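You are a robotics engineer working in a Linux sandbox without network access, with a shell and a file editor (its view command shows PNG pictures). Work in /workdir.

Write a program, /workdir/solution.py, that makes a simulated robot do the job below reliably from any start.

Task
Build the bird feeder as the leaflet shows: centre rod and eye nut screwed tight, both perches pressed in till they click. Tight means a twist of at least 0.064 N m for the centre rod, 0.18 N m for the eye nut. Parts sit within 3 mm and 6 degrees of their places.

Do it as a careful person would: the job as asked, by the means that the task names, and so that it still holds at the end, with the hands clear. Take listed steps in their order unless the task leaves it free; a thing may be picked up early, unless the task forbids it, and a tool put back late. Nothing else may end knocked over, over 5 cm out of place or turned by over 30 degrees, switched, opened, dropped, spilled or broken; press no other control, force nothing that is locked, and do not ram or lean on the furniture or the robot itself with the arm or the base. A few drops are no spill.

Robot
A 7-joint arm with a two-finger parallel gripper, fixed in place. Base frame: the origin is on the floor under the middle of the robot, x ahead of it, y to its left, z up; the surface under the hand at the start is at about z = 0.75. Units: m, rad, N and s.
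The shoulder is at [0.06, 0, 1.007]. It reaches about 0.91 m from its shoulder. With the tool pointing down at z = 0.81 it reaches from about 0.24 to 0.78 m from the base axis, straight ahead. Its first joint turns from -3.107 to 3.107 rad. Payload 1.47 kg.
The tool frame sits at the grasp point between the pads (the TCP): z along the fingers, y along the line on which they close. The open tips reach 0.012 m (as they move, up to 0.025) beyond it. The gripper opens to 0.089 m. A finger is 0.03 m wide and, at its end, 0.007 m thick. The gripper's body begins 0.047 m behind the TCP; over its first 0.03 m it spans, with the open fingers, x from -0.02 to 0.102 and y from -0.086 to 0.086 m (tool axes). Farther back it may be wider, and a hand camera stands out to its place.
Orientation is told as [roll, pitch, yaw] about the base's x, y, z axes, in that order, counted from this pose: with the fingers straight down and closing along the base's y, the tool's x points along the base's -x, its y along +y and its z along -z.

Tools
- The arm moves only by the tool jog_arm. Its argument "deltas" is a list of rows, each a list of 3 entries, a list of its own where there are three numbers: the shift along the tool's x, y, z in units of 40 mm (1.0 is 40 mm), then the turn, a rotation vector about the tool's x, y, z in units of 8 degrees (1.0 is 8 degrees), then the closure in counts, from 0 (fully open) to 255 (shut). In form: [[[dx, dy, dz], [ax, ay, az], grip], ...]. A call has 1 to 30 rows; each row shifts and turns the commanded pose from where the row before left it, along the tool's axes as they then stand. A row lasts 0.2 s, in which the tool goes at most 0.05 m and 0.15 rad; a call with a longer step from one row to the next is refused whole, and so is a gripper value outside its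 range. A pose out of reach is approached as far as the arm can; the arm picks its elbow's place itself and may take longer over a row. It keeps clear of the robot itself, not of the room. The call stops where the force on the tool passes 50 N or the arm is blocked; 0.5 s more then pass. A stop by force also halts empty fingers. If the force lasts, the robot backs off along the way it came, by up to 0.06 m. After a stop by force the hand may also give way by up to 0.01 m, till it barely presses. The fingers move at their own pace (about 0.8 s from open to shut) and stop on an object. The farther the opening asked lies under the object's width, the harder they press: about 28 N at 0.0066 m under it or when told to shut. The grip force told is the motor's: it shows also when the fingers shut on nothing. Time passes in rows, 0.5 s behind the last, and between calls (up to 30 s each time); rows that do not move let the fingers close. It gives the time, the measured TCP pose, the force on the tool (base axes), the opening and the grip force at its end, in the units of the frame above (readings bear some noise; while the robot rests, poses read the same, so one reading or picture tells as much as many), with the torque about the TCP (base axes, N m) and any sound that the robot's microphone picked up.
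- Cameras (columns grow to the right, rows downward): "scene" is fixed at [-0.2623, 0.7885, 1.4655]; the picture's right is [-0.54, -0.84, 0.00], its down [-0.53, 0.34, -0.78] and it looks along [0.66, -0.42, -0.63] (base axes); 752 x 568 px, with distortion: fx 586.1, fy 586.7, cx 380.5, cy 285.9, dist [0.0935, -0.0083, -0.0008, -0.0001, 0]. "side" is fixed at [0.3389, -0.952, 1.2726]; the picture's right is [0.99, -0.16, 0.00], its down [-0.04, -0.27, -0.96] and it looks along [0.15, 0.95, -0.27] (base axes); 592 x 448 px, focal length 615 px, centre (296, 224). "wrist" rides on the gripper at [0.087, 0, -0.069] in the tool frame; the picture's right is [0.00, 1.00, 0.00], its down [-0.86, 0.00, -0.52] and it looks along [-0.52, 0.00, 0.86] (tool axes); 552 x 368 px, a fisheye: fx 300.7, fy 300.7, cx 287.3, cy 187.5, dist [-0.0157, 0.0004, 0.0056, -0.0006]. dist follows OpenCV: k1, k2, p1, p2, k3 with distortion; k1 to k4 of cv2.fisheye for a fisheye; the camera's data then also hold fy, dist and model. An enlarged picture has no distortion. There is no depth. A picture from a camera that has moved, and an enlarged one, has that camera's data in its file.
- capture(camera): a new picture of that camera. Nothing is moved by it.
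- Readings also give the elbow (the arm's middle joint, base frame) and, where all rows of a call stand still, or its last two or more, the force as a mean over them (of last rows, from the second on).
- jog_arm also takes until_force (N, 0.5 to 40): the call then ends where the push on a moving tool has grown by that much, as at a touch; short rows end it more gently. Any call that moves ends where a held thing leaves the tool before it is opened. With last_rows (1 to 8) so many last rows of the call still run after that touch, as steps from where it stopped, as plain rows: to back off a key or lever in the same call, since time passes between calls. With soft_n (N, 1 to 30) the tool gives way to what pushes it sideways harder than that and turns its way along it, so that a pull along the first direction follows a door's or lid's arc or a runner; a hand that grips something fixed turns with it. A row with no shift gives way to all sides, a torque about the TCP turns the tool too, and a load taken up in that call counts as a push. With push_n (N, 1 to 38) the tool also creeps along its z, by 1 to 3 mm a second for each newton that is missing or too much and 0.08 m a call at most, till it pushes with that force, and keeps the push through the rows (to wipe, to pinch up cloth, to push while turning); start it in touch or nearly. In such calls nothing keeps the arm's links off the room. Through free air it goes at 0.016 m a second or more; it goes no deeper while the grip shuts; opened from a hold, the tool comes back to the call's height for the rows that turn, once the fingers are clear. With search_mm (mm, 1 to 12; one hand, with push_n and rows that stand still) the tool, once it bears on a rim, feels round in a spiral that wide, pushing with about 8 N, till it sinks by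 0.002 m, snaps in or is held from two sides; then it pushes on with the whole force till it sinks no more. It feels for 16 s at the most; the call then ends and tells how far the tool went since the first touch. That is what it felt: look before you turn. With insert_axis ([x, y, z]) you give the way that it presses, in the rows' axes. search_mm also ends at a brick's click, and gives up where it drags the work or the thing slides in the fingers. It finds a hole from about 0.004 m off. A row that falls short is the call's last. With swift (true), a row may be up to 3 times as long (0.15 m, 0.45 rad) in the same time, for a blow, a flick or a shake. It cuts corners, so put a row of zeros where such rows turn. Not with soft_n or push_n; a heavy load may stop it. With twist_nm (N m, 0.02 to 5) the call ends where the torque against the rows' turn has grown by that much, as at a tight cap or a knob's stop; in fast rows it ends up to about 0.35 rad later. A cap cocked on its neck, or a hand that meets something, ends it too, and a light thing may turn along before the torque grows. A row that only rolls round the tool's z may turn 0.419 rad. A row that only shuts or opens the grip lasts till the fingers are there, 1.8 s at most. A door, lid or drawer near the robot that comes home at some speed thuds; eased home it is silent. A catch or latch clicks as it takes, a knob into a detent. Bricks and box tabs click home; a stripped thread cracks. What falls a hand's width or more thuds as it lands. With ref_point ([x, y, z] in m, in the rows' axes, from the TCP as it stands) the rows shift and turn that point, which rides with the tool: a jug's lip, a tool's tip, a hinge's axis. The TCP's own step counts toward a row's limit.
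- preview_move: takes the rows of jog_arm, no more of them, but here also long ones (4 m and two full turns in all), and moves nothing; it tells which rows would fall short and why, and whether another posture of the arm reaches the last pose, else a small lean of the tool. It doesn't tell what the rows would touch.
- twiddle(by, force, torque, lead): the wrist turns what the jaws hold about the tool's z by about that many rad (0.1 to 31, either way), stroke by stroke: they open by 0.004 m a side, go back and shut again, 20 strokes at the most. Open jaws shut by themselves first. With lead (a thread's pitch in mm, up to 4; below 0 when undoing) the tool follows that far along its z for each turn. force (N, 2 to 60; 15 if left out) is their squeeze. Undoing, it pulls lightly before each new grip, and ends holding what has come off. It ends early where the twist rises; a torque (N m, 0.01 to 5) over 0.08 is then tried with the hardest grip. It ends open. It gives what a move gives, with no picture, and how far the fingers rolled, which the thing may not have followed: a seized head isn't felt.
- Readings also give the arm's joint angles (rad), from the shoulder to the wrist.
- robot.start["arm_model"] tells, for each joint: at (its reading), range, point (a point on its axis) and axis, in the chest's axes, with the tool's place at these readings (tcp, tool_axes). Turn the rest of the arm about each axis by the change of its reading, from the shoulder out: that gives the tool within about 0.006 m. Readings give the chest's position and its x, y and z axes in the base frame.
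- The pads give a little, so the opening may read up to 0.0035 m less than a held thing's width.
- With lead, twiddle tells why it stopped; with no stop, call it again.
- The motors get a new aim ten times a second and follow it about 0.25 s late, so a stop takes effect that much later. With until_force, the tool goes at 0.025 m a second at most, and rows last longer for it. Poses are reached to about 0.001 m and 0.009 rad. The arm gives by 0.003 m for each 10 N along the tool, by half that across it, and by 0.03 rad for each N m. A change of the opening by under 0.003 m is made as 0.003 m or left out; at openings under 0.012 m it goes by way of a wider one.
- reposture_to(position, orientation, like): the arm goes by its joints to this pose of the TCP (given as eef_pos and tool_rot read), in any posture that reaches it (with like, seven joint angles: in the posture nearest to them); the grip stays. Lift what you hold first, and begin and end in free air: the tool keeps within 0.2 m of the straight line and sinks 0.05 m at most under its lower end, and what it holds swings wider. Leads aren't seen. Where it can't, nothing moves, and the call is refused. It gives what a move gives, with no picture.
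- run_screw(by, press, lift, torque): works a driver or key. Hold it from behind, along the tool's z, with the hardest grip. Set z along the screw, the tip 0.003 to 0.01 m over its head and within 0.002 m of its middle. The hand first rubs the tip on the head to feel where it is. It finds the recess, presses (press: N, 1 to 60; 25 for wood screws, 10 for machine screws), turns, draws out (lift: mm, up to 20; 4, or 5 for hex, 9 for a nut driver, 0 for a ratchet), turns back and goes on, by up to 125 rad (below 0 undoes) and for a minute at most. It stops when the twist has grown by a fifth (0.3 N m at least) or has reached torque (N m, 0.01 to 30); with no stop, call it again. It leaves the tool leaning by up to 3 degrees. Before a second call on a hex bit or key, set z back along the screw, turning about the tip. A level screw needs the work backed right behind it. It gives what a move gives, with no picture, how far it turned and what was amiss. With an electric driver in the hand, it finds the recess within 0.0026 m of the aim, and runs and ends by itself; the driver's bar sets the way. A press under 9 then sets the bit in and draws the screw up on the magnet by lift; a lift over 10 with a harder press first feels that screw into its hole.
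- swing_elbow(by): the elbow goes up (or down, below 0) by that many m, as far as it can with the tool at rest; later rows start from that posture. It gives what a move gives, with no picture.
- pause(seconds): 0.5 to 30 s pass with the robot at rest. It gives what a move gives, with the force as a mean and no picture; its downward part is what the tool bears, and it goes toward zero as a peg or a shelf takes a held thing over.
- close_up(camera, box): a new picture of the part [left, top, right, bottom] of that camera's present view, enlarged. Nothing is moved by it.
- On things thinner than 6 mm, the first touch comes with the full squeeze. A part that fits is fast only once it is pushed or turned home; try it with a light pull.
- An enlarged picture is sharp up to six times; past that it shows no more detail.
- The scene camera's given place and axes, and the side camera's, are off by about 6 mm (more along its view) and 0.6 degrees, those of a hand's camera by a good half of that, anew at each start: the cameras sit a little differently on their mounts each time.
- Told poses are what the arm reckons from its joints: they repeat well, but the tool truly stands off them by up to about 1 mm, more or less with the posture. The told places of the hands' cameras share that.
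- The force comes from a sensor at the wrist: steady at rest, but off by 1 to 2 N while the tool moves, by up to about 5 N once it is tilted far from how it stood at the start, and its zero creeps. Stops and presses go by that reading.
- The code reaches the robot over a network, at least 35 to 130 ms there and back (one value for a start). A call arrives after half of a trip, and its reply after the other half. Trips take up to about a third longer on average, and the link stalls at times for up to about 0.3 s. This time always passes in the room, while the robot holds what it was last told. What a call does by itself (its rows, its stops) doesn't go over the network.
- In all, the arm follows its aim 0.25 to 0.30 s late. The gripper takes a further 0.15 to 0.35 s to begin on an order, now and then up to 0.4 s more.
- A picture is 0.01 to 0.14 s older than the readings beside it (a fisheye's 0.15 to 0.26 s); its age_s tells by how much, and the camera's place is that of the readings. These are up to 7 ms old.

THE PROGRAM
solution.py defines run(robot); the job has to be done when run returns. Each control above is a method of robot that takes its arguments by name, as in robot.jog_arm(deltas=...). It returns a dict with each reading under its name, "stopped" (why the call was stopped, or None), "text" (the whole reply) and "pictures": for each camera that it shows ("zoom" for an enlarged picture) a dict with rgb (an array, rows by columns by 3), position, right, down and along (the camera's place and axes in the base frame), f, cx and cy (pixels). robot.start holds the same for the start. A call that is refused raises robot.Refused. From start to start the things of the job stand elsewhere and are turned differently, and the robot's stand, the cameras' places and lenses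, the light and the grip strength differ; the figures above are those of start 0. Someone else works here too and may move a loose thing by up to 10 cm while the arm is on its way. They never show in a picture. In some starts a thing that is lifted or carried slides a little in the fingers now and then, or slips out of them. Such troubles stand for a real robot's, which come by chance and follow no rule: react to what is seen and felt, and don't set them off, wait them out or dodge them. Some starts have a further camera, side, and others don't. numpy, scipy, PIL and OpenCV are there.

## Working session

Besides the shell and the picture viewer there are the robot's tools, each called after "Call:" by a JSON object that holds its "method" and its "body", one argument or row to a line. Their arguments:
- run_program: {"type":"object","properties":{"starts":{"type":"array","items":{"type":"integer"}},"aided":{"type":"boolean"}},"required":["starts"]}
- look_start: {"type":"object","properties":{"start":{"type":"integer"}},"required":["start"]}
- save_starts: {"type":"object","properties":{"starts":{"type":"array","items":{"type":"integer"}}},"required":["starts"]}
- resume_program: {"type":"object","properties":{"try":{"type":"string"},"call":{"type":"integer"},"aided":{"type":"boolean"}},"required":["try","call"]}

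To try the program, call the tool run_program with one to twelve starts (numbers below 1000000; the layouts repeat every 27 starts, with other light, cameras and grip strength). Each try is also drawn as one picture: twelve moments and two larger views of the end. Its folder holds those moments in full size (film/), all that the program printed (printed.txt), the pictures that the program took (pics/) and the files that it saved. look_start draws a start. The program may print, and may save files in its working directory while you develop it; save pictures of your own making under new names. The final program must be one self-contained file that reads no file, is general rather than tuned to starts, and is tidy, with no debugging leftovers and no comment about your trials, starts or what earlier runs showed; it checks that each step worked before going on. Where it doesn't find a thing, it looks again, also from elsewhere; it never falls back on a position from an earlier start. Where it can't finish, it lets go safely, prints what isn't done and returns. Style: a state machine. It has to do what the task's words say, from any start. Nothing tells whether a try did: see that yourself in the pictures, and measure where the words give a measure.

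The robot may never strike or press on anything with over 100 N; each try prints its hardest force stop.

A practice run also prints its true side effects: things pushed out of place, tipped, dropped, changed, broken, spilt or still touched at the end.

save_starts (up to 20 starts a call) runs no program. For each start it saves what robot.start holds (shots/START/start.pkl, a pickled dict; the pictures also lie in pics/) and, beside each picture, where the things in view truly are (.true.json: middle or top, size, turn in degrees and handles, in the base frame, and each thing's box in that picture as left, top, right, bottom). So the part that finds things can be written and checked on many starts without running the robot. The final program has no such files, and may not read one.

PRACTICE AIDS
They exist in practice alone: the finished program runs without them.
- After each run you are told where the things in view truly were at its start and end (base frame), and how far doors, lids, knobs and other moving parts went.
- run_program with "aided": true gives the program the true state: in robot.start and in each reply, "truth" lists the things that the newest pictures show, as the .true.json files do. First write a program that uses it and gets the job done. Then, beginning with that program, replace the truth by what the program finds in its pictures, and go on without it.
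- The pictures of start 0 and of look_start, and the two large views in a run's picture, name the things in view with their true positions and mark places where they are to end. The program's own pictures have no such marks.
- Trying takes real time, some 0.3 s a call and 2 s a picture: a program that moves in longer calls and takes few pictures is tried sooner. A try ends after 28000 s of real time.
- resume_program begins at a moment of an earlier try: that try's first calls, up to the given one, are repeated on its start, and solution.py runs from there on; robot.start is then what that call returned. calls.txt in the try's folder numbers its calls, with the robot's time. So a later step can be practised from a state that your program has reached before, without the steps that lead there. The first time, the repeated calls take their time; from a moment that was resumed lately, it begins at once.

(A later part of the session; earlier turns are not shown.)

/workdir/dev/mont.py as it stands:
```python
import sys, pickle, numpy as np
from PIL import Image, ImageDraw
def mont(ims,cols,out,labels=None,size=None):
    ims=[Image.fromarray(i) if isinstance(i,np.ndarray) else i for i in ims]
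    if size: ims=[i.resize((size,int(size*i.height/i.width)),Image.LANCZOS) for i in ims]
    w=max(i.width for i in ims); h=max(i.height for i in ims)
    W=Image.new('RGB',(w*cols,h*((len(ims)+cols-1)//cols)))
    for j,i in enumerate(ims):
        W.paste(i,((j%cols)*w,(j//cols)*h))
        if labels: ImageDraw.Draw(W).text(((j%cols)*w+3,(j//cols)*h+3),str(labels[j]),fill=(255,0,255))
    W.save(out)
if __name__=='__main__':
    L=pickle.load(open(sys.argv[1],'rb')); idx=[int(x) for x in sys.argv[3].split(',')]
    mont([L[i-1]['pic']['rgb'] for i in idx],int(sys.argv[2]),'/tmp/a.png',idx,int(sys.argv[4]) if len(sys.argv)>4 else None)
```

```bash
cd /workdir/runs/048_start8122; ls show_03[2-9]* show_04[0-5]*; cd /workdir/dev; python3 - <<'E'
from mont import mont
from PIL import Image
import glob
fs=sorted(glob.glob('/workdir/runs/048_start8122/show_03[2-9]*'))
fs=[f for f in fs if int(f.split('show_')[1][:4]) in (324,328,375,381,380,397)][:9]
mont([Image.open(f) for f in fs],3,'/tmp/a.jpg',[f[-12:] for f in fs],480)
E
cat src/h_plan.py
```

```text
show_0322_035.jpg
show_0328_036.jpg
show_0328_037.jpg
show_0375_038.jpg
show_0375_039.jpg
show_0375_040.jpg
show_0381_041.jpg
show_0397_042.jpg
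show_0397_043.jpg
show_0397_044.jpg
show_0418_045.jpg
show_0418_046.jpg
show_0418_047.jpg
show_0441_048.jpg
show_0441_049.jpg
show_0441_050.jpg
show_0447_051.jpg
# ----------------------------------------------------------------------------------------------
# Choosing grips
# ----------------------------------------------------------------------------------------------
Stance = collections.namedtuple("Stance", "cost pose opening")
Plan = collections.namedtuple("Plan", "cost grip take put settled final")


class Planner:
    """Chooses how to take a part and how to set it down, within reach and clear of all things."""

    STEEPEST = rad(68)
    HOVER = 48

    def __init__(self, arm, bench):
        self.arm, self.bench = arm, bench

    def leaning(self, tools):
        """What the hand's lean costs in these poses."""
        lean = np.arccos(np.clip(-tools[..., 2, 2], -1, 1))
        return np.where(lean < self.STEEPEST, (lean / rad(35)) ** 2 + 1.5 * np.maximum(-tools[..., 2, 0], 0), np.inf)

    def strain(self, tool, rise):
        """The cost of a pose for the arm: without bounds where it is out of reach."""
        low = self.arm.kinematics.solve(tool)
        high = None if low is None else self.arm.kinematics.solve(backed(tool, rise))
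        if high is None or abs(high[6] - low[6]) > 1:
            return np.inf
        beyond = np.maximum([0.95 - high[3], abs(low[4]) - 0.8, 0.3 - low[5], abs(low[6]) - 2.5], 0)
        return beyond @ (2, 0.3, 2.5, 1)

    def stance(self, part, grip, pose, margins, rise, bound=np.inf):
        """The best of the equal poses of a part for this grip, with the opening for it, or None.

        The open fingers keep one of the margins from the part, and the hand can draw back so far.
        """
        things, best = self.bench.things(part), None
        poses = pose @ np.array(part.kind.twins)
        costs = self.leaning(poses @ grip.pose)
        for cost, twin in zip(np.sort(costs), poses[np.argsort(costs)]):
            if cost >= bound - 0.02:
                break
            tool = twin @ grip.pose
            for margin in margins:
                opening = min(round(grip.width + 2 * margin), int(WIDE_OPEN))
                room = self.bench.room(hand_shape(round(grip.width)), tool, things, 8.0)
                for height in range(0, int(rise) + 1, 12):
                    if room >= 0.4:
                        room = self.bench.room(hand_shape(opening), backed(tool, height),
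                                               things + [(part.shape, twin)] * (grip.spare and height > 0), room)
                total = cost + 1.5 / room - 1.5 / 8 + 4 / margin - 4 / margins[0] if room >= 0.4 else np.inf
                if total < bound:
                    total += self.strain(tool, rise)
                if total < bound:
                    best, bound = Stance(total, twin, opening), total
                if room > 4:
                    break
        return best

    def take(self, part, grip, pose, bound=np.inf):
        return self.stance(part, grip._replace(pose=grip.skew @ grip.pose), pose, (8, 5, 3), self.HOVER, bound)

    @staticmethod
    def price(part, grip):
        """The cost of a grip, with more for each like it that has failed."""
        return grip.cost + 3 * sum(np.dot(apart(grip.pose, pose), (1, 40)) < 12 for pose in part.fumbled)

    @staticmethod
    def finishes(part, grip):
        """Whether a grip is fit for putting the part in."""
        return not grip.spare and not (part.twist and grip.pose[2, 2] > -0.999)

    def direct(self, part, pose):
        """The best plan that takes a part from this pose to its place in one grip, or None."""
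        best = None
        goal = self.bench.board @ raised(part.place, part.release)
        for grip in sorted(part.kind.plain_grips, key=lambda grip: grip.cost):
            price = self.price(part, grip)
            bound = (np.inf if best is None else best.cost) - price
            take = self.finishes(part, grip) and self.take(part, grip, pose, bound)
            put = take and self.stance(part, grip, goal, (2,), part.rim + 20, bound - take.cost)
            if put:
                best = Plan(price + take.cost + put.cost, grip, take, put, goal, True)
        return best

    def touch(self, part, touches):
        """The tool's pose for the best of some touches, with the shut fingers, on a part that is in its place."""
        choices = [(grip.cost + stance.cost, stance.pose @ grip.pose) for grip in touches
                   if (stance := self.stance(part, grip, self.bench.board @ part.place, (0.5,), 36))]
        if not choices:
            raise Setback("it is out of reach")
        return min(choices, key=lambda choice: choice[0])[1]

    def handiness(self, point, room):
        """How good a place with so much room round it is for working there, and for a part to fall on."""
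        brink = max(TABLE_EDGE + 220 - apply(inverse(self.bench.board), point)[1], 0)
        return room - abs(np.linalg.norm(point[:2]) - 470) / 5 - brink / 2.5

    def spots(self, part):
        """Free places on the board, well apart, within easy reach and not tried again and again, the best first."""
        things = self.bench.things(part, BOARD)
        rated = []
        for x, y in itertools.product(range(-360, 361, 20), range(-125, 116, 20)):
            point = apply(self.bench.board, (x, y, 0))
            probes = point + np.outer((5, 60, 120), Z)
            room = min(shape.distance(apply(inverse(pose), probes), 90.0) for shape, pose in things)
            if room > 30:
                visits = sum(np.linalg.norm((point - other)[:2]) < 70 for other in part.visited)
                rated.append((self.handiness(point, room) - 40 * max(visits - 1, 0), point))
        spots = []
        for _, point in sorted(rated, key=lambda item: -item[0]):
            if len(spots) < 5 and all(np.linalg.norm(point - other) > 80 for other in spots):
                spots.append(point)
        return spots

    def stops(self, part, awry=False):
        """Where a part can wait for another grip: for each way of resting, a list of stops for each spot.

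        A part that lies awry may also be let go just as it lies, on the board or a little above it.
        """
        kind, bench, spots = part.kind, self.bench, self.spots(part)

        def free(stops, *ground):
            things = bench.things(part, *ground)
            return [stop for stop in stops if bench.room(kind.shape, stop.settled, things, 3) >= 3]

        def at(spot, rest):
            poses = [shift(spot - apply(pose, kind.shape.centre) * (1, 1, 0)) @ pose
                     for pose in kind.headings(rest, 12)]
            return free([Stop(pose, bench.laid_flat(kind, pose)) for pose in poses], BOARD)

        lowest = apply(part.pose, kind.shape.corners)[:, 2].min()
        rests = kind.steady_rests + [raised(part.pose, height - lowest) for height in (0, 8) if awry]
        ways = [[at(spot, rest) for spot in spots] for rest in rests]
        ways += [[free([Stop(*bench.board @ np.array(nook))], BOARD, FLOOR, FITTINGS)] for nook in kind.nooks]
        return [[stops for stops in way if stops] for way in ways if any(way)]

    def ease(self, kind, pose, relief=None):
        """For each grip, a lower bound of its cost at this pose; without bounds where the hand would dig in."""
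        tools = (pose @ np.array(kind.twins))[:, None] @ np.array([grip.pose for grip in kind.grips])
        costs, widths = self.leaning(tools), np.array([round(grip.width) for grip in kind.grips])
        for width in set(widths.tolist()):
            chosen = np.isfinite(costs) & (widths == width)
            corners = np.concatenate([hand_shape(width).corners, hand_shape(width + 6).solids[0].corners,
                                      hand_shape(width + 6).solids[1].corners])
            points = corners @ tools[chosen][:, :3, :3].transpose(0, 2, 1) + tools[chosen][:, None, :3, 3]
            ground = self.bench.ground(pose[:3, 3]) if relief is None else relief.heights(points)
            costs[chosen] += np.where((points[..., 2] - ground).min(1) < 0.3, np.inf, 0)
        return costs.min(0)

    def plan(self, part):
        """The first move of the shortest series that brings a part to its place, or None.

        A part that is seen very nearly flat on the ground may also be taken as lying just so.
        """
        pose = self.bench.pose(part)
        flat = self.bench.laid_flat(part.kind, pose)
        poses = [pose] + [flat] * int(np.abs(apply(flat - pose, part.shape.corners)).max() < 2.5)
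        plans = itertools.chain((self.direct(part, pose) for pose in poses),
                                (Detour(self, part, self.stops(part, awry)).plan(poses) for awry in (False, True)))
        return next(filter(None, plans), None)

    def mended(self, part, plan, held):
        """The plan for a part that has slid in the fingers: as before if that still works, else to the easiest stop."""
        grip = plan.grip._replace(pose=inverse(held))
        put = self.stance(part, grip, plan.put.pose, (2,), 36)
        if put:
            return plan._replace(put=put, settled=plan.settled @ inverse(plan.put.pose) @ put.pose)
        bound = np.inf
        for stop in joined(joined(self.stops(part))):
            put = self.stance(part, grip, stop.put, (4, 2), 36, bound)
            if put:
                bound = put.cost
                plan = plan._replace(put=put, settled=stop.settled @ inverse(stop.put) @ put.pose, final=False)
        return plan

    def behind(self, part, direction):
        """A pose of the shut fingers, as low as can be, from which they can push a part in a direction; or None."""
        bench, hand, thing = self.bench, hand_shape(0), (part.shape, self.bench.pose(part))
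        centre, corners = apply(thing[1], part.shape.centre), apply(thing[1], part.shape.corners)
        for height, lean, side in itertools.product(np.arange(corners[:, 2].min() + 1, corners[:, 2].max(), 4),
                                                    rad([0, 20, -20]), SIDES):
            tool = frame((*centre[:2], height + 7 * abs(lean)), side * direction, pointing(heading(direction), lean))
            tools = [shift(-back * direction) @ tool @ shift(-tip_depth(0) * Z)
                     for back in np.arange(part.shape.radius + 20, 0, -3)]
            touch = next((k for k, tool in enumerate(tools) if bench.room(hand, tool, [thing], 1, False) < -0.5), 0)
            tool = tools[touch - 3]
            if touch > 2 and self.strain(tool, 30) < 3 and all(
                    bench.room(hand, raised(tool, rise), bench.things(), 0.5) >= 0.5 for rise in (0, 12, 30)):
                return tool
        return None

    def shove(self, part):
        """Where to put the shut fingers beside a part, and the shift with which they push it to a freer place."""
        bench, shape, pose = self.bench, part.shape, self.bench.pose(part)
        centre, things = apply(pose, shape.centre), bench.things(part)
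        start, rated = bench.room(shape, raised(pose, 1.5), things, 1.0), []
        for direction in ring((0, 0, 0), 1, count=24):
            tool = self.behind(part, direction)
            for way in np.outer(range(12, 121 * (tool is not None), 12), direction):
                ground, way_in = bench.ground(centre + way), way @ bench.board[:3, 1]
                inland = apply(shift(way_in * Y) @ part.pose, shape.corners)[:, 1].min() - TABLE_EDGE
                if (way_in < -1 and inland < 50
                        or bench.room(shape, shift(way + 1.5 * Z) @ pose, things, 1.0) < start - 1
                        or bench.room(hand_shape(0), shift(way + 7 * direction) @ tool, things, 0.4) < 0.4
                        or ground < min(bench.level, bench.ground(centre))):
                    break
                flat = bench.laid_flat(part.kind, shift(way) @ pose)
                under = [BOARD] * int(ground >= bench.level) + [FLOOR] * int(ground > bench.level)
                room = bench.room(shape, flat, bench.things(part, *under), 30.0, table=False)
                rating = self.handiness(centre + way, 4 * room) - abs(np.linalg.norm(way) - 40) / 8
                visits = sum(np.linalg.norm(centre + way - other) < 30 for other in [centre, *part.visited])
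                rated.append((rating - 40 * visits + 3 * CHANCE.normal(), flat, tool, way + 7 * direction))
        if not rated:
            raise Setback("the fingers can't get at it")
        rated.sort(key=lambda item: -item[0])
        relief = Relief(bench.board, things)
        return next((item for item in rated[:80] if self.offers_grip(part, item[1], relief)), rated[0])[2:]

    def offers_grip(self, part, pose, relief):
        """Whether one of the easiest grips can be had on a part in this pose."""
        costs = self.ease(part.kind, pose, relief)
        return any(self.take(part, part.kind.grips[index], pose)
                   for index in np.argsort(costs)[:min(40, np.isfinite(costs).sum())])


class Detour:
    """Finds how to bring a part to its place by way of stops, at each of which it gets a new grip.

    The outlooks have, for each way of resting and each grip, a lower bound of the cost of setting the part down so
    and finishing from there: the first in one more move, the second in two, and so on.
    """

    MOST_STOPS = 4
    EFFORT = 12000

    def __init__(self, planner, part, ways):
        self.planner, self.part, self.ways = planner, part, ways
        self.prices = np.array([planner.price(part, grip) for grip in part.kind.grips])
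        self.relief = Relief(planner.bench.board, planner.bench.things(part))
        self.settings, self.outlets, self.outlooks, self.effort = {}, {}, [], 0
        puts, takes = (np.array([planner.ease(part.kind, way[0][0][k]) for way in self.ways]) for k in (0, 1))
        onward = np.where([planner.finishes(part, grip) for grip in part.kind.grips],
                          planner.ease(part.kind, planner.bench.board @ raised(part.place, part.release)), np.inf)
        while self.ways and len(self.outlooks) < self.MOST_STOPS:
            self.outlooks.append(puts + (takes + onward + self.prices).min(1, keepdims=True))
            onward = self.outlooks[-1].min(0)

    def plan(self, poses):
        """The best first move, from one of these poses, of a series with as few stops as can be; or None."""
        for later, pose in itertools.product(range(len(self.outlooks)), poses):
            self.effort = 0
            plans = list(itertools.islice(self.moves(pose, later), 6))
            if plans:
                return min(plans, key=lambda plan: plan.cost)
        return None

    def moves(self, pose, later):
        """The moves from a pose to a stop after which so many later stops are enough."""
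        part, planner = self.part, self.planner
        costs = self.prices + self.outlooks[later].min(0)
        costs += planner.ease(part.kind, pose, self.relief)
        for index in np.argsort(costs)[:min(150, np.isfinite(costs).sum())]:
            grip = part.kind.grips[index]
            self.effort += 1
            take = self.effort < self.EFFORT and planner.take(part, grip, pose)
            if take and (index, later) not in self.settings:
                self.settings[index, later] = self.setting(index, later)
            if take and self.settings[index, later]:
                cost, put, settled = self.settings[index, later]
                yield Plan(self.prices[index] + take.cost + cost, grip, take, put, settled, False)

    def setting(self, index, later):
        """How to set the part down in a grip so that it can go on: the cost, the stance and the pose it settles in."""
        grip, costs = self.part.kind.grips[index], self.outlooks[later][:, index]
        for way in np.argsort(costs)[:np.isfinite(costs).sum()]:
            for stops in self.ways[way]:
                self.effort += len(stops)
                puts = [(put, stop) for stop in stops
                        if (put := self.planner.stance(self.part, grip, stop.put, (4, 2), 36))]
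                for put, stop in sorted(puts, key=lambda pair: pair[0].cost):
                    if self.goes_on(stop, later):
                        cost = put.cost + costs[way] - self.planner.leaning(put.pose @ grip.pose)
                        return cost, put, stop.settled @ inverse(stop.put) @ put.pose
        self.outlooks[later][:, index] = np.inf
        return None

    def goes_on(self, stop, later):
        """Whether the part can be brought from a stop to its place with so many later stops."""
        if (id(stop), later) not in self.outlets:
            self.outlets[id(stop), later] = (next(self.moves(stop.settled, later - 1), None) if later
                                             else self.planner.direct(self.part, stop.settled))
        return self.outlets[id(stop), later] is not None
```

```bash
cd /workdir/dev; python3 - <<'E'
from mont import mont
from PIL import Image
import glob
fs=sorted(glob.glob('/workdir/runs/048_start8122/show_0*'))
fs=[f for f in fs if f[-7:-4] in ('035','036','037','038','039','041','042','043','051')]
mont([Image.open(f) for f in fs],3,'/tmp/a.jpg',[f[-12:] for f in fs],480)
E
cat src/b_shapes.py
```

```text
# ----------------------------------------------------------------------------------------------
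# The kit and the gripper. The board's frame lies on its top, under the middle of the feeder floor;
# x points to the rack of the trough boards. A part's frame lies in the middle of its foot.
# ----------------------------------------------------------------------------------------------
FLOOR_TOP = 18.0
TABLE_TOP = -12.0
TABLE_EDGE = -204.0
GROOVE_LIP = 97.8
WIDE_OPEN = 88.8
SIDES = (-1, 1)
DOWN = turn(np.pi * Y)
HALF_TURN = turn(np.pi * Z)
PADS = shift(10 * Z)


def floor_shape():
    shape = Shape().box(0, 0, 0, 240, 190, FLOOR_TOP, drawn=False)
    shape.loop(rectangle(0, 0, FLOOR_TOP, 240.6, 190.6)).loop(rectangle(0, 0, FLOOR_TOP, 88.4, 36.4))
    for side in SIDES:
        shape.loop(rectangle(side * 56, 0, FLOOR_TOP, 12.4, 60.4))
        shape.loop(rectangle(0, side * 59, FLOOR_TOP, 124.4, 6.4))
        shape.loop(ring((side * 94, 0, FLOOR_TOP), 17.2, count=36))
    return shape


def fittings_shape():
    """The racks, rests, pegs and fences on the board, and the clips on the floor."""
    shape = Shape().box(-295, -10, 0, 106, 75, 15.3).box(-295, 103, 0, 122, 58, 13.5).box(300, -115, 0, 138, 58, 11)
    shape.box(-175, 40, 0, 5, 5, 8, drawn=False).box(-175, -105, 0, 5, 5, 15, drawn=False)
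    for side in SIDES:
        shape.loop(rectangle(-295 + side * 40, -10, 15.3, 12.9, 60.8))
        shape.loop(rectangle(-295, 103 + side * 20, 13.5, 109.5, 4))
        shape.loop(rectangle(300, -115 + side * 20, 11, 126, 7))
        shape.box(side * 127, 0, 0, 11.6, 113.6, 8.3).box(0, side * 102, 0, 144, 11.6, 8.3)
        for other in SIDES:
            shape.box(side * 50, other * 84.2, FLOOR_TOP, 5.5, 15.9, 14)
            shape.box(310 + side * 50, -27 + other * 18, 0, 6, 17, 14, drawn=False)
    return shape


def leaflet_shape():
    """The leaflet on its easel, with the middle of its foot as origin."""
    top = 300 * np.array([0, np.sin(rad(30)), np.cos(rad(30))])
    face = np.array([(-211, 0, 0), (211, 0, 0), top + 211 * X, top - 211 * X])
    return Shape().loop(face).hull(face, face[2:] * (1, 1.3, 0))


def rod_shape():
    shape = Shape().cylinder((0, 0, 0), (0, 0, 105), 5.9).cylinder((0, 0, 105), (0, 0, 146), 3, ends=False)
    return shape.loop(ring((0, 0, 147), 2.25, count=12))


def across_y(x, profile):
    """The outline, at this x, of which the profile gives the half with y above zero."""
    return [(x, y, z) for y, z in profile] + [(x, -y, z) for y, z in profile[::-1]]


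def wedge_shape():
    return Shape().prism(across_y(-44, [(18, 0), (18, 21.5), (8, 36)]), 88 * X).loop(ring((0, 0, 36), 6.5))


def gable_shape():
    shape = Shape().prism(across_y(-6, [(45, 12), (45, 86.5), (8, 108)]), 12 * X).box(0, 0, 0, 12, 60, 12)
    for side in SIDES:
        shape.loop(np.array([(6, side * y, z) for y, z in [(32.15, 25.4), (35.85, 25.4), (35.85, 91.8), (32.15, 94)]]))
    return shape


def cup_shape():
    return Shape().cylinder((0, 0, 0), (0, 0, 32), 17).loop(ring((0, 0, 32), 15, count=32))


def roof_shape():
    shape = Shape().box(0, 0, 33, 164, 16, 24, drawn=False).loop(rectangle(0, 0, 57, 164, 16))
    for side in SIDES:
        plate = [(8, 39.2), (64, 6.7), (63.6, 0), (8, 32.8)]
        shape.prism([(-82, side * y, z) for y, z in plate], 164 * X)
        shape.lines += [((end * 82, side * 8, 39.2), (end * 82, side * 8, 57)) for end in SIDES]
    return shape.loop(ring((0, 0, 57), 3.4, count=12))


def nut_shape():
    shape = Shape().cylinder((0, 0, 0), (0, 0, 16), 9)
    bends = ring((0, 0, 30.3), 13.6, Y, 12)
    for a, b in zip(bends, np.roll(bends, 1, axis=0)):
        shape.cylinder(a, b, 2.8, ends=False)
    return shape.loop(ring((0, 0, 0), 3, count=12))


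def tip_depth(gap):
    """How far the finger tips reach beyond the tool's origin."""
    return np.sqrt(55 ** 2 - (gap / 2 - 9) ** 2) - 30.1


@functools.cache
def hand_shape(gap):
    """The gripper with its camera and the wrist, in the tool's frame."""
    shape = Shape()
    swing = turn(-X * (np.arcsin((gap / 2 - 9) / 55) + np.arcsin(9 / 55)))
    finger, knuckle = shift(0, gap / 2, tip_depth(gap)), shift(0, 35, -91) @ swing
    links = [(finger, 16, [(0, 0), (6.3, 0), (6.3, -39), (0, -39)]),
             (finger, 8, [(6, -6), (13.2, -8.3), (13.2, -40), (6, -40)]),
             (finger, 14, [(5, -40), (14, -41), (16.5, -44), (16.5, -52), (5, -52)]),
             (finger, 10, [(11, -41), (13, -41), (25, -55), (32, -57), (32, -67), (20, -67)]),
             (knuckle, 6, [(-14, 58), (16, 55), (17, 49), (7, 0), (-7, 0)]),
             (shift(0, 20, -76) @ swing, 14, [(-14, 54), (-4, 54), (6, 0), (-6, 0)])]
    for pose, half_width, profile in links:
        outline = apply(pose, [(-half_width, y, z) for y, z in profile])
        for side in SIDES:
            shape.prism(outline * (1, side, 1), 2 * half_width * X, drawn=False)
    shape.hull(rectangle(4.5, 0, -47, 49, 104), rectangle(0, 0, -155, 74, 104))
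    shape.box(-43.5, 0, -120, 23, 60, 40, drawn=False)
    shape.hull(rectangle(92, 0, -66, 34, 26), rectangle(92, 0, -100, 34, 26), rectangle(37, 0, -122, 6, 26))
    shape.hull(ring((0, 0, -155), 54, count=8), ring((0, 0, -215), 54, count=8))
    return shape.hull(ring((0, 0, -215), 54, count=8), ring((0, 0, -250), 90, count=8), ring((0, 0, -330), 90, count=8))


FLOOR, FITTINGS, LEAFLET = floor_shape(), fittings_shape(), leaflet_shape()
BOARD = Shape().box(0, -5, TABLE_TOP, 820, 330, -TABLE_TOP)
BOARD.lines += [((x, TABLE_EDGE, TABLE_TOP), (x + 200, TABLE_EDGE, TABLE_TOP)) for x in range(-600, 600, 200)]


Grip = collections.namedtuple("Grip", "pose width cost point skew spare", defaults=[np.eye(4), False])
Mark = collections.namedtuple("Mark", "about facing tracks")
Stop = collections.namedtuple("Stop", "put settled")


def joined(lists):
    return [item for items in lists for item in items]


def grips(across, width, point, lean=0, depth=0.0, aside=0.0, cost=0.0):
    """The two tool poses, in a part's frame, whose pads close along `across` on a point.

    The point lies `depth` behind the tips and `aside` off the pads' middle. Without lean (degrees), the
    fingers point down the part's z, or along its x if they close along z.
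    """
    upright = frame(point, across, -Z if abs(across[2]) < 0.5 else X)
    pose = upright @ turn(Y * rad(lean)) @ shift(aside, 0, depth - tip_depth(width))
    return [Grip(pose, width, cost, point), Grip(pose @ HALF_TURN, width, cost, point)]


def corner_grips(across, width, corner, lean, cost=0.0):
    """Grips by the place of the pads' lowest corner, or without lean by the middle of their tips."""
    return grips(across, width, corner, lean, aside=16 * np.sign(lean), cost=cost)


FULL = [(9, 0, 0), (4.5, 0, 1)]
SCANT = FULL + [(2, 0, 3)] + [(depth, side * (16 - depth), 8 / depth) for depth in (3.5, 2.3, 1.5) for side in SIDES]


def spare_grips(across, width, points, holds=SCANT, cost=2.0):
    """Grips from all round on points, of which the first are the best, for a part that lies awkwardly.

    Each hold gives a depth, how far aside, and a cost.
    """
    return [grip._replace(spare=True) for rank, point in enumerate(points) for lean in range(0, 360, 15)
            for depth, aside, more in holds
            for grip in grips(across, width, point, lean, depth, aside, cost + 0.4 * rank + more)]


class Kind:
    """A sort of part: its shape and colour, the turns that leave it alike, how it rests, and its grips.

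    A round part has an axis. A mark tells apart two poses with the same outline: its tracks lead out of a dark
    hollow in steps of 1 mm. A part that can't stand on its end by itself has nooks on the board that hold it up.
    It may be found in a shaky rest, but is not left in one.
    """

    def __init__(self, shape, colour, twins, rests, grips, axis=None, mark=None, nooks=(), shaky=()):
        self.shape, self.colour, self.twins, self.offered = shape, colour, twins, grips
        self.plain_grips = [grip for grip in grips if not grip.spare]
        self.rests = [raised(rest, -apply(rest, shape.corners)[:, 2].min()) for rest in (*rests, *shaky)]
        self.steady_rests = self.rests[:len(rests)]
        self.axis, self.mark, self.nooks = axis, mark, nooks

    def grips(self):
        """The plain grips, and those of the spare ones in which nothing but the pads comes near the part."""
        return [grip for grip in self.offered if not grip.spare
                or hand_shape(round(grip.width + 4)).room(self.shape, inverse(grip.pose), 1.0) >= 1.0]

    def headings(self, rest, count):
        """A resting pose turned about the vertical, in all the ways that differ."""
        poses = []
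        for pose in turns_about(Z, count):
            if not any(self.error(pose @ rest, other)[1] < 0.01 for other in poses):
                poses.append(pose @ rest)
        return poses

    def error(self, pose, place):
        """How far the part's middle is from that of a place, and how much it is turned from it."""
        likeness = max(np.trace(place[:3, :3].T @ pose[:3, :3] @ twin[:3, :3]) for twin in self.twins)
        distance = np.linalg.norm(apply(pose, self.shape.centre) - apply(place, self.shape.centre))
        return distance, np.arccos(np.clip((likeness - 1) / 2, -1, 1))

    def squared(self, pose):
        """The same pose, with a round part rolled so that its y is level."""
        if self.axis is None:
            return pose
        return pose @ turn(self.axis * np.arctan2(-pose[2, 1], pose[2, :3] @ np.cross(self.axis, Y)))


def turns_about(axis, count):
    return [turn(axis * 2 * np.pi * k / count) for k in range(count)]


def slab_twins(height):
    return [about(height / 2 * Z, np.pi * axis) for axis in (0 * X, Z, X, Y)]


def on_end(slot, yaw, length, height, leans):
    """The nook of a slab that stands on its end in a slot; it is let go at the first lean and sinks to the second."""
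    upright = shift(-height / 2, 0, length / 2) @ turn(Y * rad(90))
    return Stop(*(shift(*slot) @ turn(Z * rad(yaw)) @ turn(-X * rad(lean)) @ upright for lean in leans))


UPRIGHT, ON_SIDE, ON_END = np.eye(4), turn(X * rad(90)), turn(-Y * rad(90))

ROD = Kind(rod_shape(), "grey", turns_about(Z, 24), [UPRIGHT, ON_SIDE],
           grips(Y, 12, (0, 0, 80)) + spare_grips(Y, 12, np.outer((60, 78, 42, 95, 25), Z)), axis=Z)

WEDGE_RESTS = [UPRIGHT, ON_END, ON_SIDE, turn(X * rad(124.6)), DOWN]
WEDGE = Kind(wedge_shape(), "wood", turns_about(Z, 2), WEDGE_RESTS, joined(
    [corner_grips(Y, 36, (x, 0, 6.5), lean, cost=x / 60) for x in (22, 30, 37) for lean in (15, 25, 35, 45)]
    + [grips(Y, 36, (x, 0, 6), cost=x / 40) for x in (0, 25)]
    + [grips(Y, 36, (x, 0, 14), lean, depth=6, cost=1) for x, lean in ((24, 70), (24, 90), (24, 135), (0, 180))]
    + [grips(Z, 36, (x, 0, 18), side * lean, depth=depth, cost=1)
       for side in SIDES for x, lean, depth in ((-24, 45, 4), (-24, 60, 4), (0, 90, 2), (0, 90, 8))]
    + [spare_grips(Y, 36, [(0, 0, 11), (20, 0, 11), (36, 0, 11)], FULL),
       spare_grips(Z, 36, [(14, 0, 18), (34, 0, 18)], FULL)]))

GABLE_RESTS = [UPRIGHT, DOWN, ON_END, inverse(ON_END)] + [turn(X * rad(tilt)) for tilt in (90, -90, 149.8, -149.8)]
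GROOVES = Mark(HALF_TURN, X, np.array([[(6, y + side * step, z) for step in range(-4, 8)]
                                       for y in (-34, 34) for z in range(35, 86, 5) for side in SIDES]))
GABLE = Kind(gable_shape(), "wood", [UPRIGHT], GABLE_RESTS, joined(
    [grips(X, 12, (0, y, z), lean, cost=abs(y) / 60 + (z - 80) / 30)
     for y in (-18, 0, 18) for z in (80, 86, 92) for lean in (-20, 0, 20)]
    + [grips(X, 12, (0, y, z), lean, cost=2) for y in (-15, 0, 15) for z in (66, 78) for lean in (-40, -30, 30, 40)]
    + [spare_grips(X, 12, [(0, 0, 55), *ring((0, 0, 55), 28, X, 8)], FULL[:1]),
       spare_grips(Y, 60, [(0, 0, 3), (0, 0, 6), (3, 0, 5), (-3, 0, 5)])]), mark=GROOVES)
BEHIND_WALL = grips(Y, 0, (-22, 0, 85))

PANE = Kind(Shape().box(0, 0, 0, 107, 3, 60), "blue", slab_twins(60), [ON_SIDE], joined(
    [corner_grips(Y, 3, (x, 0, z), lean, cost=abs(x) / 60 + (z - 40) / 20 + 2 * (lean > 36))
     for x in (0, 14, 22, 28) for z in (40, 45, 50) for lean in (0, 12, 24, 36, 48)]
    + [spare_grips(Y, 3, [(0, 0, 30), (20, 0, 30), (0, 0, 48), (40, 0, 30), (25, 0, 48), (42, 0, 48)], FULL[:1]),
       spare_grips(Z, 60, [(x, y, 30) for x in (0, 18, 36) for y in (0, 1.1)])]),
    nooks=[on_end((x, 59 * np.cos(rad(yaw)), 6), yaw, 107, 60, (6, 15)) for x in (0, -20, 20) for yaw in (0, 180)])

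TROUGH = Kind(Shape().box(0, 0, 0, 124, 6, 28), "green", slab_twins(28), [UPRIGHT, ON_SIDE], joined(
    [grips(Y, 6, (x, 0, 10 + 16 * np.sin(rad(lean))), lean, cost=(x - 66) / 4)
     for x in (66, 68, 70) for lean in (15, 20, 25, 30)]
    + [spare_grips(Y, 6, [(x, 0, z) for x in (0, 25, 50) for z in (14, 20)], FULL),
       spare_grips(Z, 28, [(x, y, 14) for x in (0, 22, 44) for y in (0, 2.4)])]),
    nooks=[on_end((x, y, 4), 0, 124, 28, (2, 7)) for y in (-95, -135) for x in (270, 300, 330)])

MOUTH = Mark(shift(0, 0, 32) @ DOWN, Z, np.stack([ring(32 * Z, radius) for radius in range(9, 19)], 1))
CUP = Kind(cup_shape(), "gold", turns_about(Z, 24), [UPRIGHT, ON_SIDE, DOWN], joined(
    [grips(Y, 34, (0, 0, 14))]
    + [corner_grips(Y, 34, (x, 0, 11.5), lean, cost=0.3)
       for x, lean in ((15, 15), (13, 28), (11, 36), (8, 45), (5, 54), (3, 62))]
    + [grips(Y, 34, (0, 0, 16), lean, depth=depth) for lean, depth in ((90, 9), (135, 4), (180, 4))]
    + [grips(Z, 32, (0, 0, 16), depth=9, cost=0.5), spare_grips(Y, 34, np.outer((16, 24, 8), Z), FULL)]),
    axis=Z, mark=MOUTH)

PERCH = Kind(Shape().cylinder(-85 * X, 85 * X, 4.5), "wood",
             [half @ roll for half in turns_about(Z, 2) for roll in turns_about(X, 36)], [UPRIGHT],
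             grips(Y, 9, (0, 0, 0), depth=6) + grips(Y, 9, (0, 0, 0), depth=3.5, cost=1)
             + spare_grips(Y, 9, np.outer((0, 25, 50, 72), X)), axis=X)
ON_PERCH = grips(X, 0, (0, 0, 0), depth=-4.5) + grips(Y, 0, (0, 0, 0), depth=-4.5, cost=2)

ROOF = Kind(roof_shape(), "green", turns_about(Z, 2), [UPRIGHT, ON_END, turn(-X * rad(138))], [
    grip._replace(skew=about(41.5 * Z, X * rad(skew)))
    for x in (0, 20, 40, 60) for lean in (0, 12, 24, 36) for skew in (0, -7, 7, -14, 14)
    for grip in corner_grips(Y, 16, (x, 0, 41.5), lean, cost=x / 40 + abs(skew) / 2)]
    + spare_grips(Y, 16, [(x, 0, 48) for x in (0, 35, 68)], FULL[1:])
    + spare_grips((0, 0.504, 0.864), 5.6, [(x, 45, 14.4) for x in (0, 30, -30, 62, -62)], FULL))

NUT = Kind(nut_shape(), "gold", turns_about(Z, 2), [UPRIGHT, turn(X * rad(102.5))], joined(
    [grips(Y, 5.6, (0, 0, 19))]
    + [grips(X, 32.8, (0, 0, 30.3), lean, depth=edge, aside=edge - 16, cost=5 - edge)
       for lean in (35, 42, 50, 58, 65) for edge in (3.2, 4, 5)]
    + [grips((np.cos(roll), np.sin(roll), 0), 18, (0, 0, -3), 90, depth=depth, cost=7 - depth)
       for roll in rad([-15, 0, 15]) for depth in (7, 4)]
    + [spare_grips(across, 18, [8 * Z], [(7, 0, 0), *SCANT[1:5]]) for across in ring((0, 0, 0), 1, count=12)[:6]]
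    + [spare_grips(X, 32.8, [30.3 * Z], SCANT[:5]), spare_grips(Y, 5.6, [30.3 * Z], FULL),
       spare_grips(Z, 46.7, [23.35 * Z], SCANT[:2] + SCANT[3:5] + [(5, side * 7, 0.7) for side in SIDES])]),
    shaky=[ON_SIDE @ turn(Z * roll) for roll in rad([0, -27, 27])])


class Part:
    """One part: where it is to end, and where it is thought to be, both in the board's frame.

    On its way down it can first touch at `entry` above its place, and it is let go at `release` above it.
    A part with a thread is tight at `twist`, in N m. In a seat it can tilt by about `sway` degrees round its x.
    It keeps the grips that have failed on it, and the places where it has lain for another grip.
    """

    def __init__(self, name, kind, place, entry, release=0.0, rack=None, twist=0.0):
        self.name, self.kind, self.shape = name, kind, kind.shape
        self.place, self.release, self.rim, self.twist = place, release, entry - release, twist
        self.pose = self.rack = rack
        self.sway = 0.1 if kind is TROUGH else 3.0
        self.fast = self.fitted = self.doubted = False
        self.fumbled, self.visited = [], []

    def offset(self):
        return apply(self.pose, self.shape.centre) - apply(self.place, self.shape.centre)

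    def near(self, pose, seat):
        """Whether a pose is about that of a seat, which is the part's place, its rack or a nook."""
        return seat is not None and np.less(self.kind.error(pose, seat), (20, np.inf if self.twist else rad(12))).all()

    def seats(self):
        return [self.place] + [self.rack] * (self.rack is not None) + [nook.settled for nook in self.kind.nooks]

    def seated(self, pose):
        return any(self.near(pose, seat) for seat in self.seats())

    def engaged(self):
        """Whether it has been put on its thread or its clips."""
        return np.linalg.norm(self.offset()[:2]) < 4 and self.offset()[2] < self.release + 3

    def sits(self):
        distance, angle = self.kind.error(self.pose, self.place)
        return distance < 2.4 and angle < rad(5)


def kit():
    """The parts in the leaflet's order."""
    return [Part("centre rod", ROD, shift(0, 0, 6.5), 15, 6, rack=shift(-175, -105, 0), twist=0.064),
            Part("seed wedge", WEDGE, shift(0, 0, 6), 147, 7),
            Part("first gable wall", GABLE, shift(56, 0, 6) @ HALF_TURN, 12, rack=shift(-255, -10, 4) @ HALF_TURN),
            Part("second gable wall", GABLE, shift(-56, 0, 6), 12, rack=shift(-335, -10, 4)),
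            Part("first pane", PANE, shift(0, 34, 32), 69, rack=shift(-295, 83, 4)),
            Part("second pane", PANE, shift(0, -34, 32), 69, rack=shift(-295, 123, 4)),
            Part("first trough board", TROUGH, shift(0, 59, 6), 12, 5, rack=shift(300, -95, 4)),
            Part("second trough board", TROUGH, shift(0, -59, 6), 12, 5, rack=shift(300, -135, 4)),
            Part("first seed cup", CUP, shift(94, 0, 6), 12, 1),
            Part("second seed cup", CUP, shift(-94, 0, 6), 12, 1),
            Part("first perch", PERCH, shift(0, 84.2, 30.5), 6.5, 3.5, rack=shift(310, -9, 12.5)),
            Part("second perch", PERCH, shift(0, -84.2, 30.5), 6.5, 3.5, rack=shift(310, -45, 12.5)),
            Part("roof", ROOF, shift(0, 0, 82.3), 38),
            Part("eye nut", NUT, shift(0, 0, 139.5), 14, 6, twist=0.18)]
```

View /tmp/a.jpg

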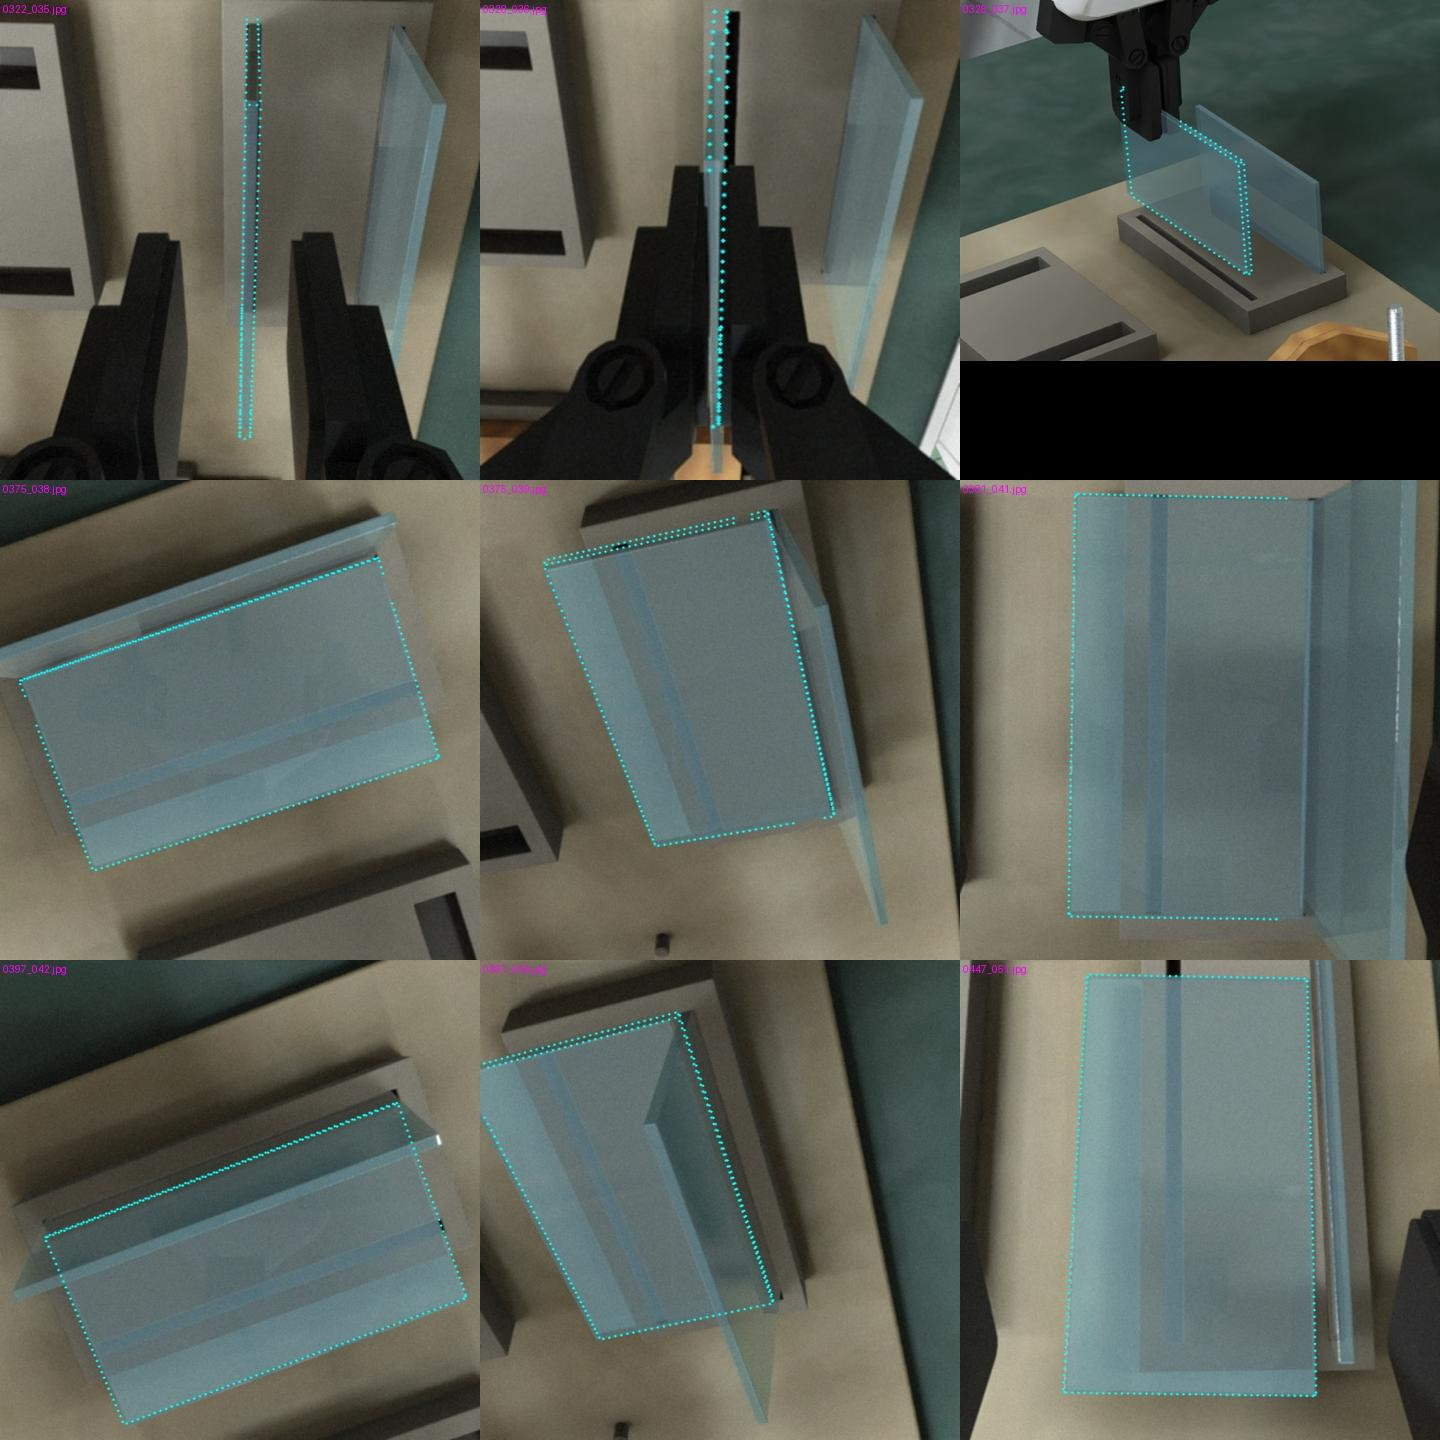

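```bash
cd /workdir/runs; for f in $(grep -l "put back" 0[34]*/trace.txt); do echo "== $f"; grep -B3 -A3 "put back" $f | grep -v "^--" | cut -c1-130 | grep -E "lift|in hand|seen at|close|SETBACK|moved"; done | head -150; sed -n '/^def find_floor/,/^def [a-z_]*(/p' ../dev/src/e_find.py
```

```text
== 030_start1104/trace.txt
    [331] t=587 lift second pane
    in hand 0.44 0.91 212.08 [0.12 0.21 0.26] [-0.21 -0.   18.68  0.   -0.02 -0.  ] 
    seen at 0.23 0.33 [ 3.34  1.54  2.65 -3.22 -2.21 -1.56]
    SETBACK it is not where it was
== 032_start2704/trace.txt
    [312] t=513 lift first pane
    in hand 0.54 0.69 213.37 [0.12 0.14 0.06] [ 3.49 -0.   12.06  0.    0.28  0.  ] 
    seen at 0.88 0.89 [-0.16 -0.06 -0.05 -0.04  0.22  0.02]
    moved [-0.05 -0.17 -0.1  -0.    0.03 -0.08] 
== 034_start2713/trace.txt
    [379] t=650 lift second pane
    in hand 0.29 0.70 349.29 [0.06 0.26 0.28] [ 0.37 -0.   21.66  0.    5.92 -0.  ] 
    seen at 0.60 0.86 [ 4.03  1.66  4.8   0.64 -5.81  1.18]
    moved [ 4.87  0.72  4.81  0.59 -5.82  0.12] 
== 034_start2719/trace.txt
    [737] t=1114 lift second trough board
    in hand 0.77 0.80 195.00 [0.05 0.03 0.13] [-5.4   0.   10.33 -0.    4.01 -0.  ] 
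    seen at 0.85 0.85 [-0.    0.    0.    0.    0.02 -0.  ]
    moved [-0.15 -0.26  0.06  0.    0.    0.1 ] 
== 034_start2720/trace.txt
    [279] t=487 lift first pane
    in hand 0.55 0.73 197.79 [0.06 0.15 0.14] [-2.09  0.   13.82  0.   -0.17 -0.  ] 
    seen at 0.58 0.73 [ 2.33 -0.98  9.68 -2.88 -2.74  0.51]
    moved [ 1.81 -1.15  9.69 -2.88 -2.74  0.41] 
== 036_start2719/trace.txt
    [737] t=1129 lift second pane
    in hand 0.50 0.72 106.97 [0.2  0.19 0.07] [ 8.29  0.    9.96  0.   -8.08 -0.  ] 
    seen at 0.72 0.72 [ 0.02 -0.   -0.15  0.03 -0.04  0.  ]
    moved [ 0.02 -0.03 -0.25  0.04 -0.04 -0.34] 
    [760] t=1164 lift second pane
    in hand 0.58 0.83 156.94 [ 0.27  0.19 -0.04] [ 9.47 -0.    3.4  -0.   -8.07 -0.  ] 
    seen at 0.55 0.71 [-0.15 -1.91 -2.88 -1.41  0.35  0.01]
    moved [-0.2  -1.51 -2.69 -1.41  0.36 -1.59] 
== 038_start2720/trace.txt
    [784] t=1386 lift first trough board
    in hand 0.71 0.70 173.00 [ 0.    0.05 -0.06] [-8.17  0.    7.94  0.   -0.12  0.  ] 
    close [(406, 0.55, 0.66), (369, 0.57, 0.58), (160, 0.35, 0.41)]
    moved [ 0.44 -0.2   0.12  0.01  0.02  0.04] 
== 041_start5402/trace.txt
    [321] t=524 lift first pane
    in hand 0.49 0.85 299.68 [0.02 0.34 0.34] [ 0.34  0.   14.86 -0.    0.03 -0.  ] 
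    seen at 0.77 0.83 [-0.79  2.33  2.6   1.75 -0.04  0.04]
    moved [ 0.82 -2.82  0.2   0.   -0.    0.52] 
== 042_start5405/trace.txt
    [456] t=743 lift second trough board
    in hand 0.92 0.86 138.00 [0.02 0.   0.03] [-5.7  -0.   18.24 -0.    9.49  0.  ] 
    seen at 0.74 0.69 [-0.09  0.22  0.48  0.    0.85  0.26]
    moved [ 0.09 -0.58 -0.38  0.   -0.01 -0.38] 
    [476] t=772 lift second trough board
    in hand 0.76 0.68 59.00 [-0.01  0.23 -0.15] [ 7.54 -0.   13.57  0.   -3.28 -0.  ] 
    seen at 0.72 0.71 [-0.14  0.02 -0.19 -0.    0.43 -0.01]
    moved [ 0.35  0.02  0.27  0.   -0.    0.09] 
    [523] t=857 lift second trough board
    in hand 0.75 0.92 148.00 [0.17 0.19 0.18] [-7.89 -0.   13.87  0.    2.59 -0.  ] 
    seen at 0.76 0.79 [-0.06 -0.1  -0.39 -0.02  0.66  0.23]
    moved [ 0.74  0.11 -0.15 -0.   -0.01  0.07] 
    [543] t=886 lift second trough board
    in hand 0.85 0.79 87.00 [0.01 0.07 0.06] [ 3.79 -0.   11.15 -0.   -2.83  0.  ] 
    seen at 0.85 0.86 [ 0.09  0.   -0.13 -0.02 -0.3  -0.04]
    moved [-0.12 -0.13 -0.25 -0.   -0.02  0.24] 
== 042_start5412/trace.txt
    [450] t=768 lift second trough board
    in hand 0.79 0.84 131.00 [0.13 0.11 0.14] [-7.98  0.   16.26  0.    6.24 -0.  ] 
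    seen at 0.83 0.85 [ 0.21 -0.   -0.42  0.01 -0.44 -0.02]
    moved [-0.65  0.12  0.1   0.    0.01  0.05] 
    [474] t=802 lift second trough board
    in hand 0.73 0.65 52.00 [0.03 0.08 0.15] [ 2.66  0.   22.57 -0.   -2.34  0.  ] 
    seen at 0.82 0.84 [ 0.01 -0.02 -0.8  -0.    0.09 -0.03]
    moved [-0.27  0.01 -0.29  0.    0.02  0.29] 
== 045_start5416/trace.txt
    [296] t=500 lift first pane
    in hand 0.35 0.51 164.72 [0.22 0.03 0.05] [  1.38   0.   -10.44   0.     0.2    0.  ] TRUE [-0.9 -1.3 20.3] tilt 3/3
    seen at 0.35 0.35 [ 0.17 -2.08 -1.14 -1.7   0.28 -0.07]
    SETBACK it is not where it was
== 048_start5423/trace.txt
    [451] t=739 lift second trough board
    in hand 0.73 0.95 132.00 [0.23 0.19 0.25] [-8.62  0.   13.66 -0.    2.37 -0.  ] 
    seen at 0.72 0.77 [-0.34 -0.3  -0.79  0.   -0.18 -0.29]
    moved [-0.14  0.48  0.09  0.   -0.    0.11] 
    [473] t=770 lift second trough board
    in hand 0.86 0.73 28.00 [0.04 0.09 0.  ] [ 6.99  0.   13.08 -0.   -0.86 -0.  ] 
    seen at 0.76 0.76 [ 0.05 -0.12  0.07  0.02 -0.42  0.12]
    moved [ 0.52 -0.09 -0.48  0.    0.02 -0.18] 
== 048_start8117/trace.txt
    [404] t=676 lift second trough board
    in hand 0.92 0.89 139.00 [-0.    0.05  0.03] [-7.12  0.    8.43  0.   -0.05 -0.  ] 
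    seen at 0.81 0.81 [-0.34 -0.03 -0.88 -0.   -0.09  0.03]
    moved [ 0.14  0.03  0.06  0.   -0.01  0.1 ] 
== 048_start8122/trace.txt
    [324] t=572 lift first pane
    in hand 0.34 0.70 174.98 [0.14 0.37 0.22] [10.24 -0.   13.74 -0.   -1.63 -0.  ] 
    seen at 0.23 0.26 [ 0.67 -1.58 -4.86 -0.87 -1.02  0.13]
    SETBACK it is not where it was
def find_floor(views, height):
    """The pose of the board, from the wooden rectangle of the feeder floor, or None."""
    cell = 4.0
    xs, ys = np.meshgrid(np.arange(-100, 1000, cell), np.arange(-900, 900, cell))
    grid = np.stack([xs, ys, np.full_like(xs, height + FLOOR_TOP)], -1)
    offsets = np.stack(np.meshgrid(*[np.arange(-48, 49) * cell] * 2), -1)
    best = Sighting(None, 0.7, 0)
    for view in views:
        wood = cv2.remap(view.tint("wood"), view.project(grid).astype(np.float32), None, cv2.INTER_LINEAR)
        peaks = []
        for yaw in rad(np.arange(0, 180, 5)):
            outside = (np.abs(offsets @ turn(Z * yaw)[:2, :2]) - (120, 95)).max(-1)
            stencil = (outside < 0) - 0.7 * ((outside > 5) & (outside < 35))
            match = cv2.filter2D(wood, -1, stencil.astype(np.float32))
            row, column = np.unravel_index(match.argmax(), match.shape)
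            peaks.append((match.max(), yaw, xs[row, column], ys[row, column]))
        _, yaw, x, y = max(peaks)
        seen = fit(FLOOR, shift(x, y, height) @ turn(Z * yaw), [view], (12, 12, 5, 0.3, 0.3, 4))
        if seen.share > best.share and view.shows(view.project(apply(seen.pose, FLOOR.corners))).mean() > 0.6:
            best = seen
    return best.pose


def find_leaflet(views, board, others):
```

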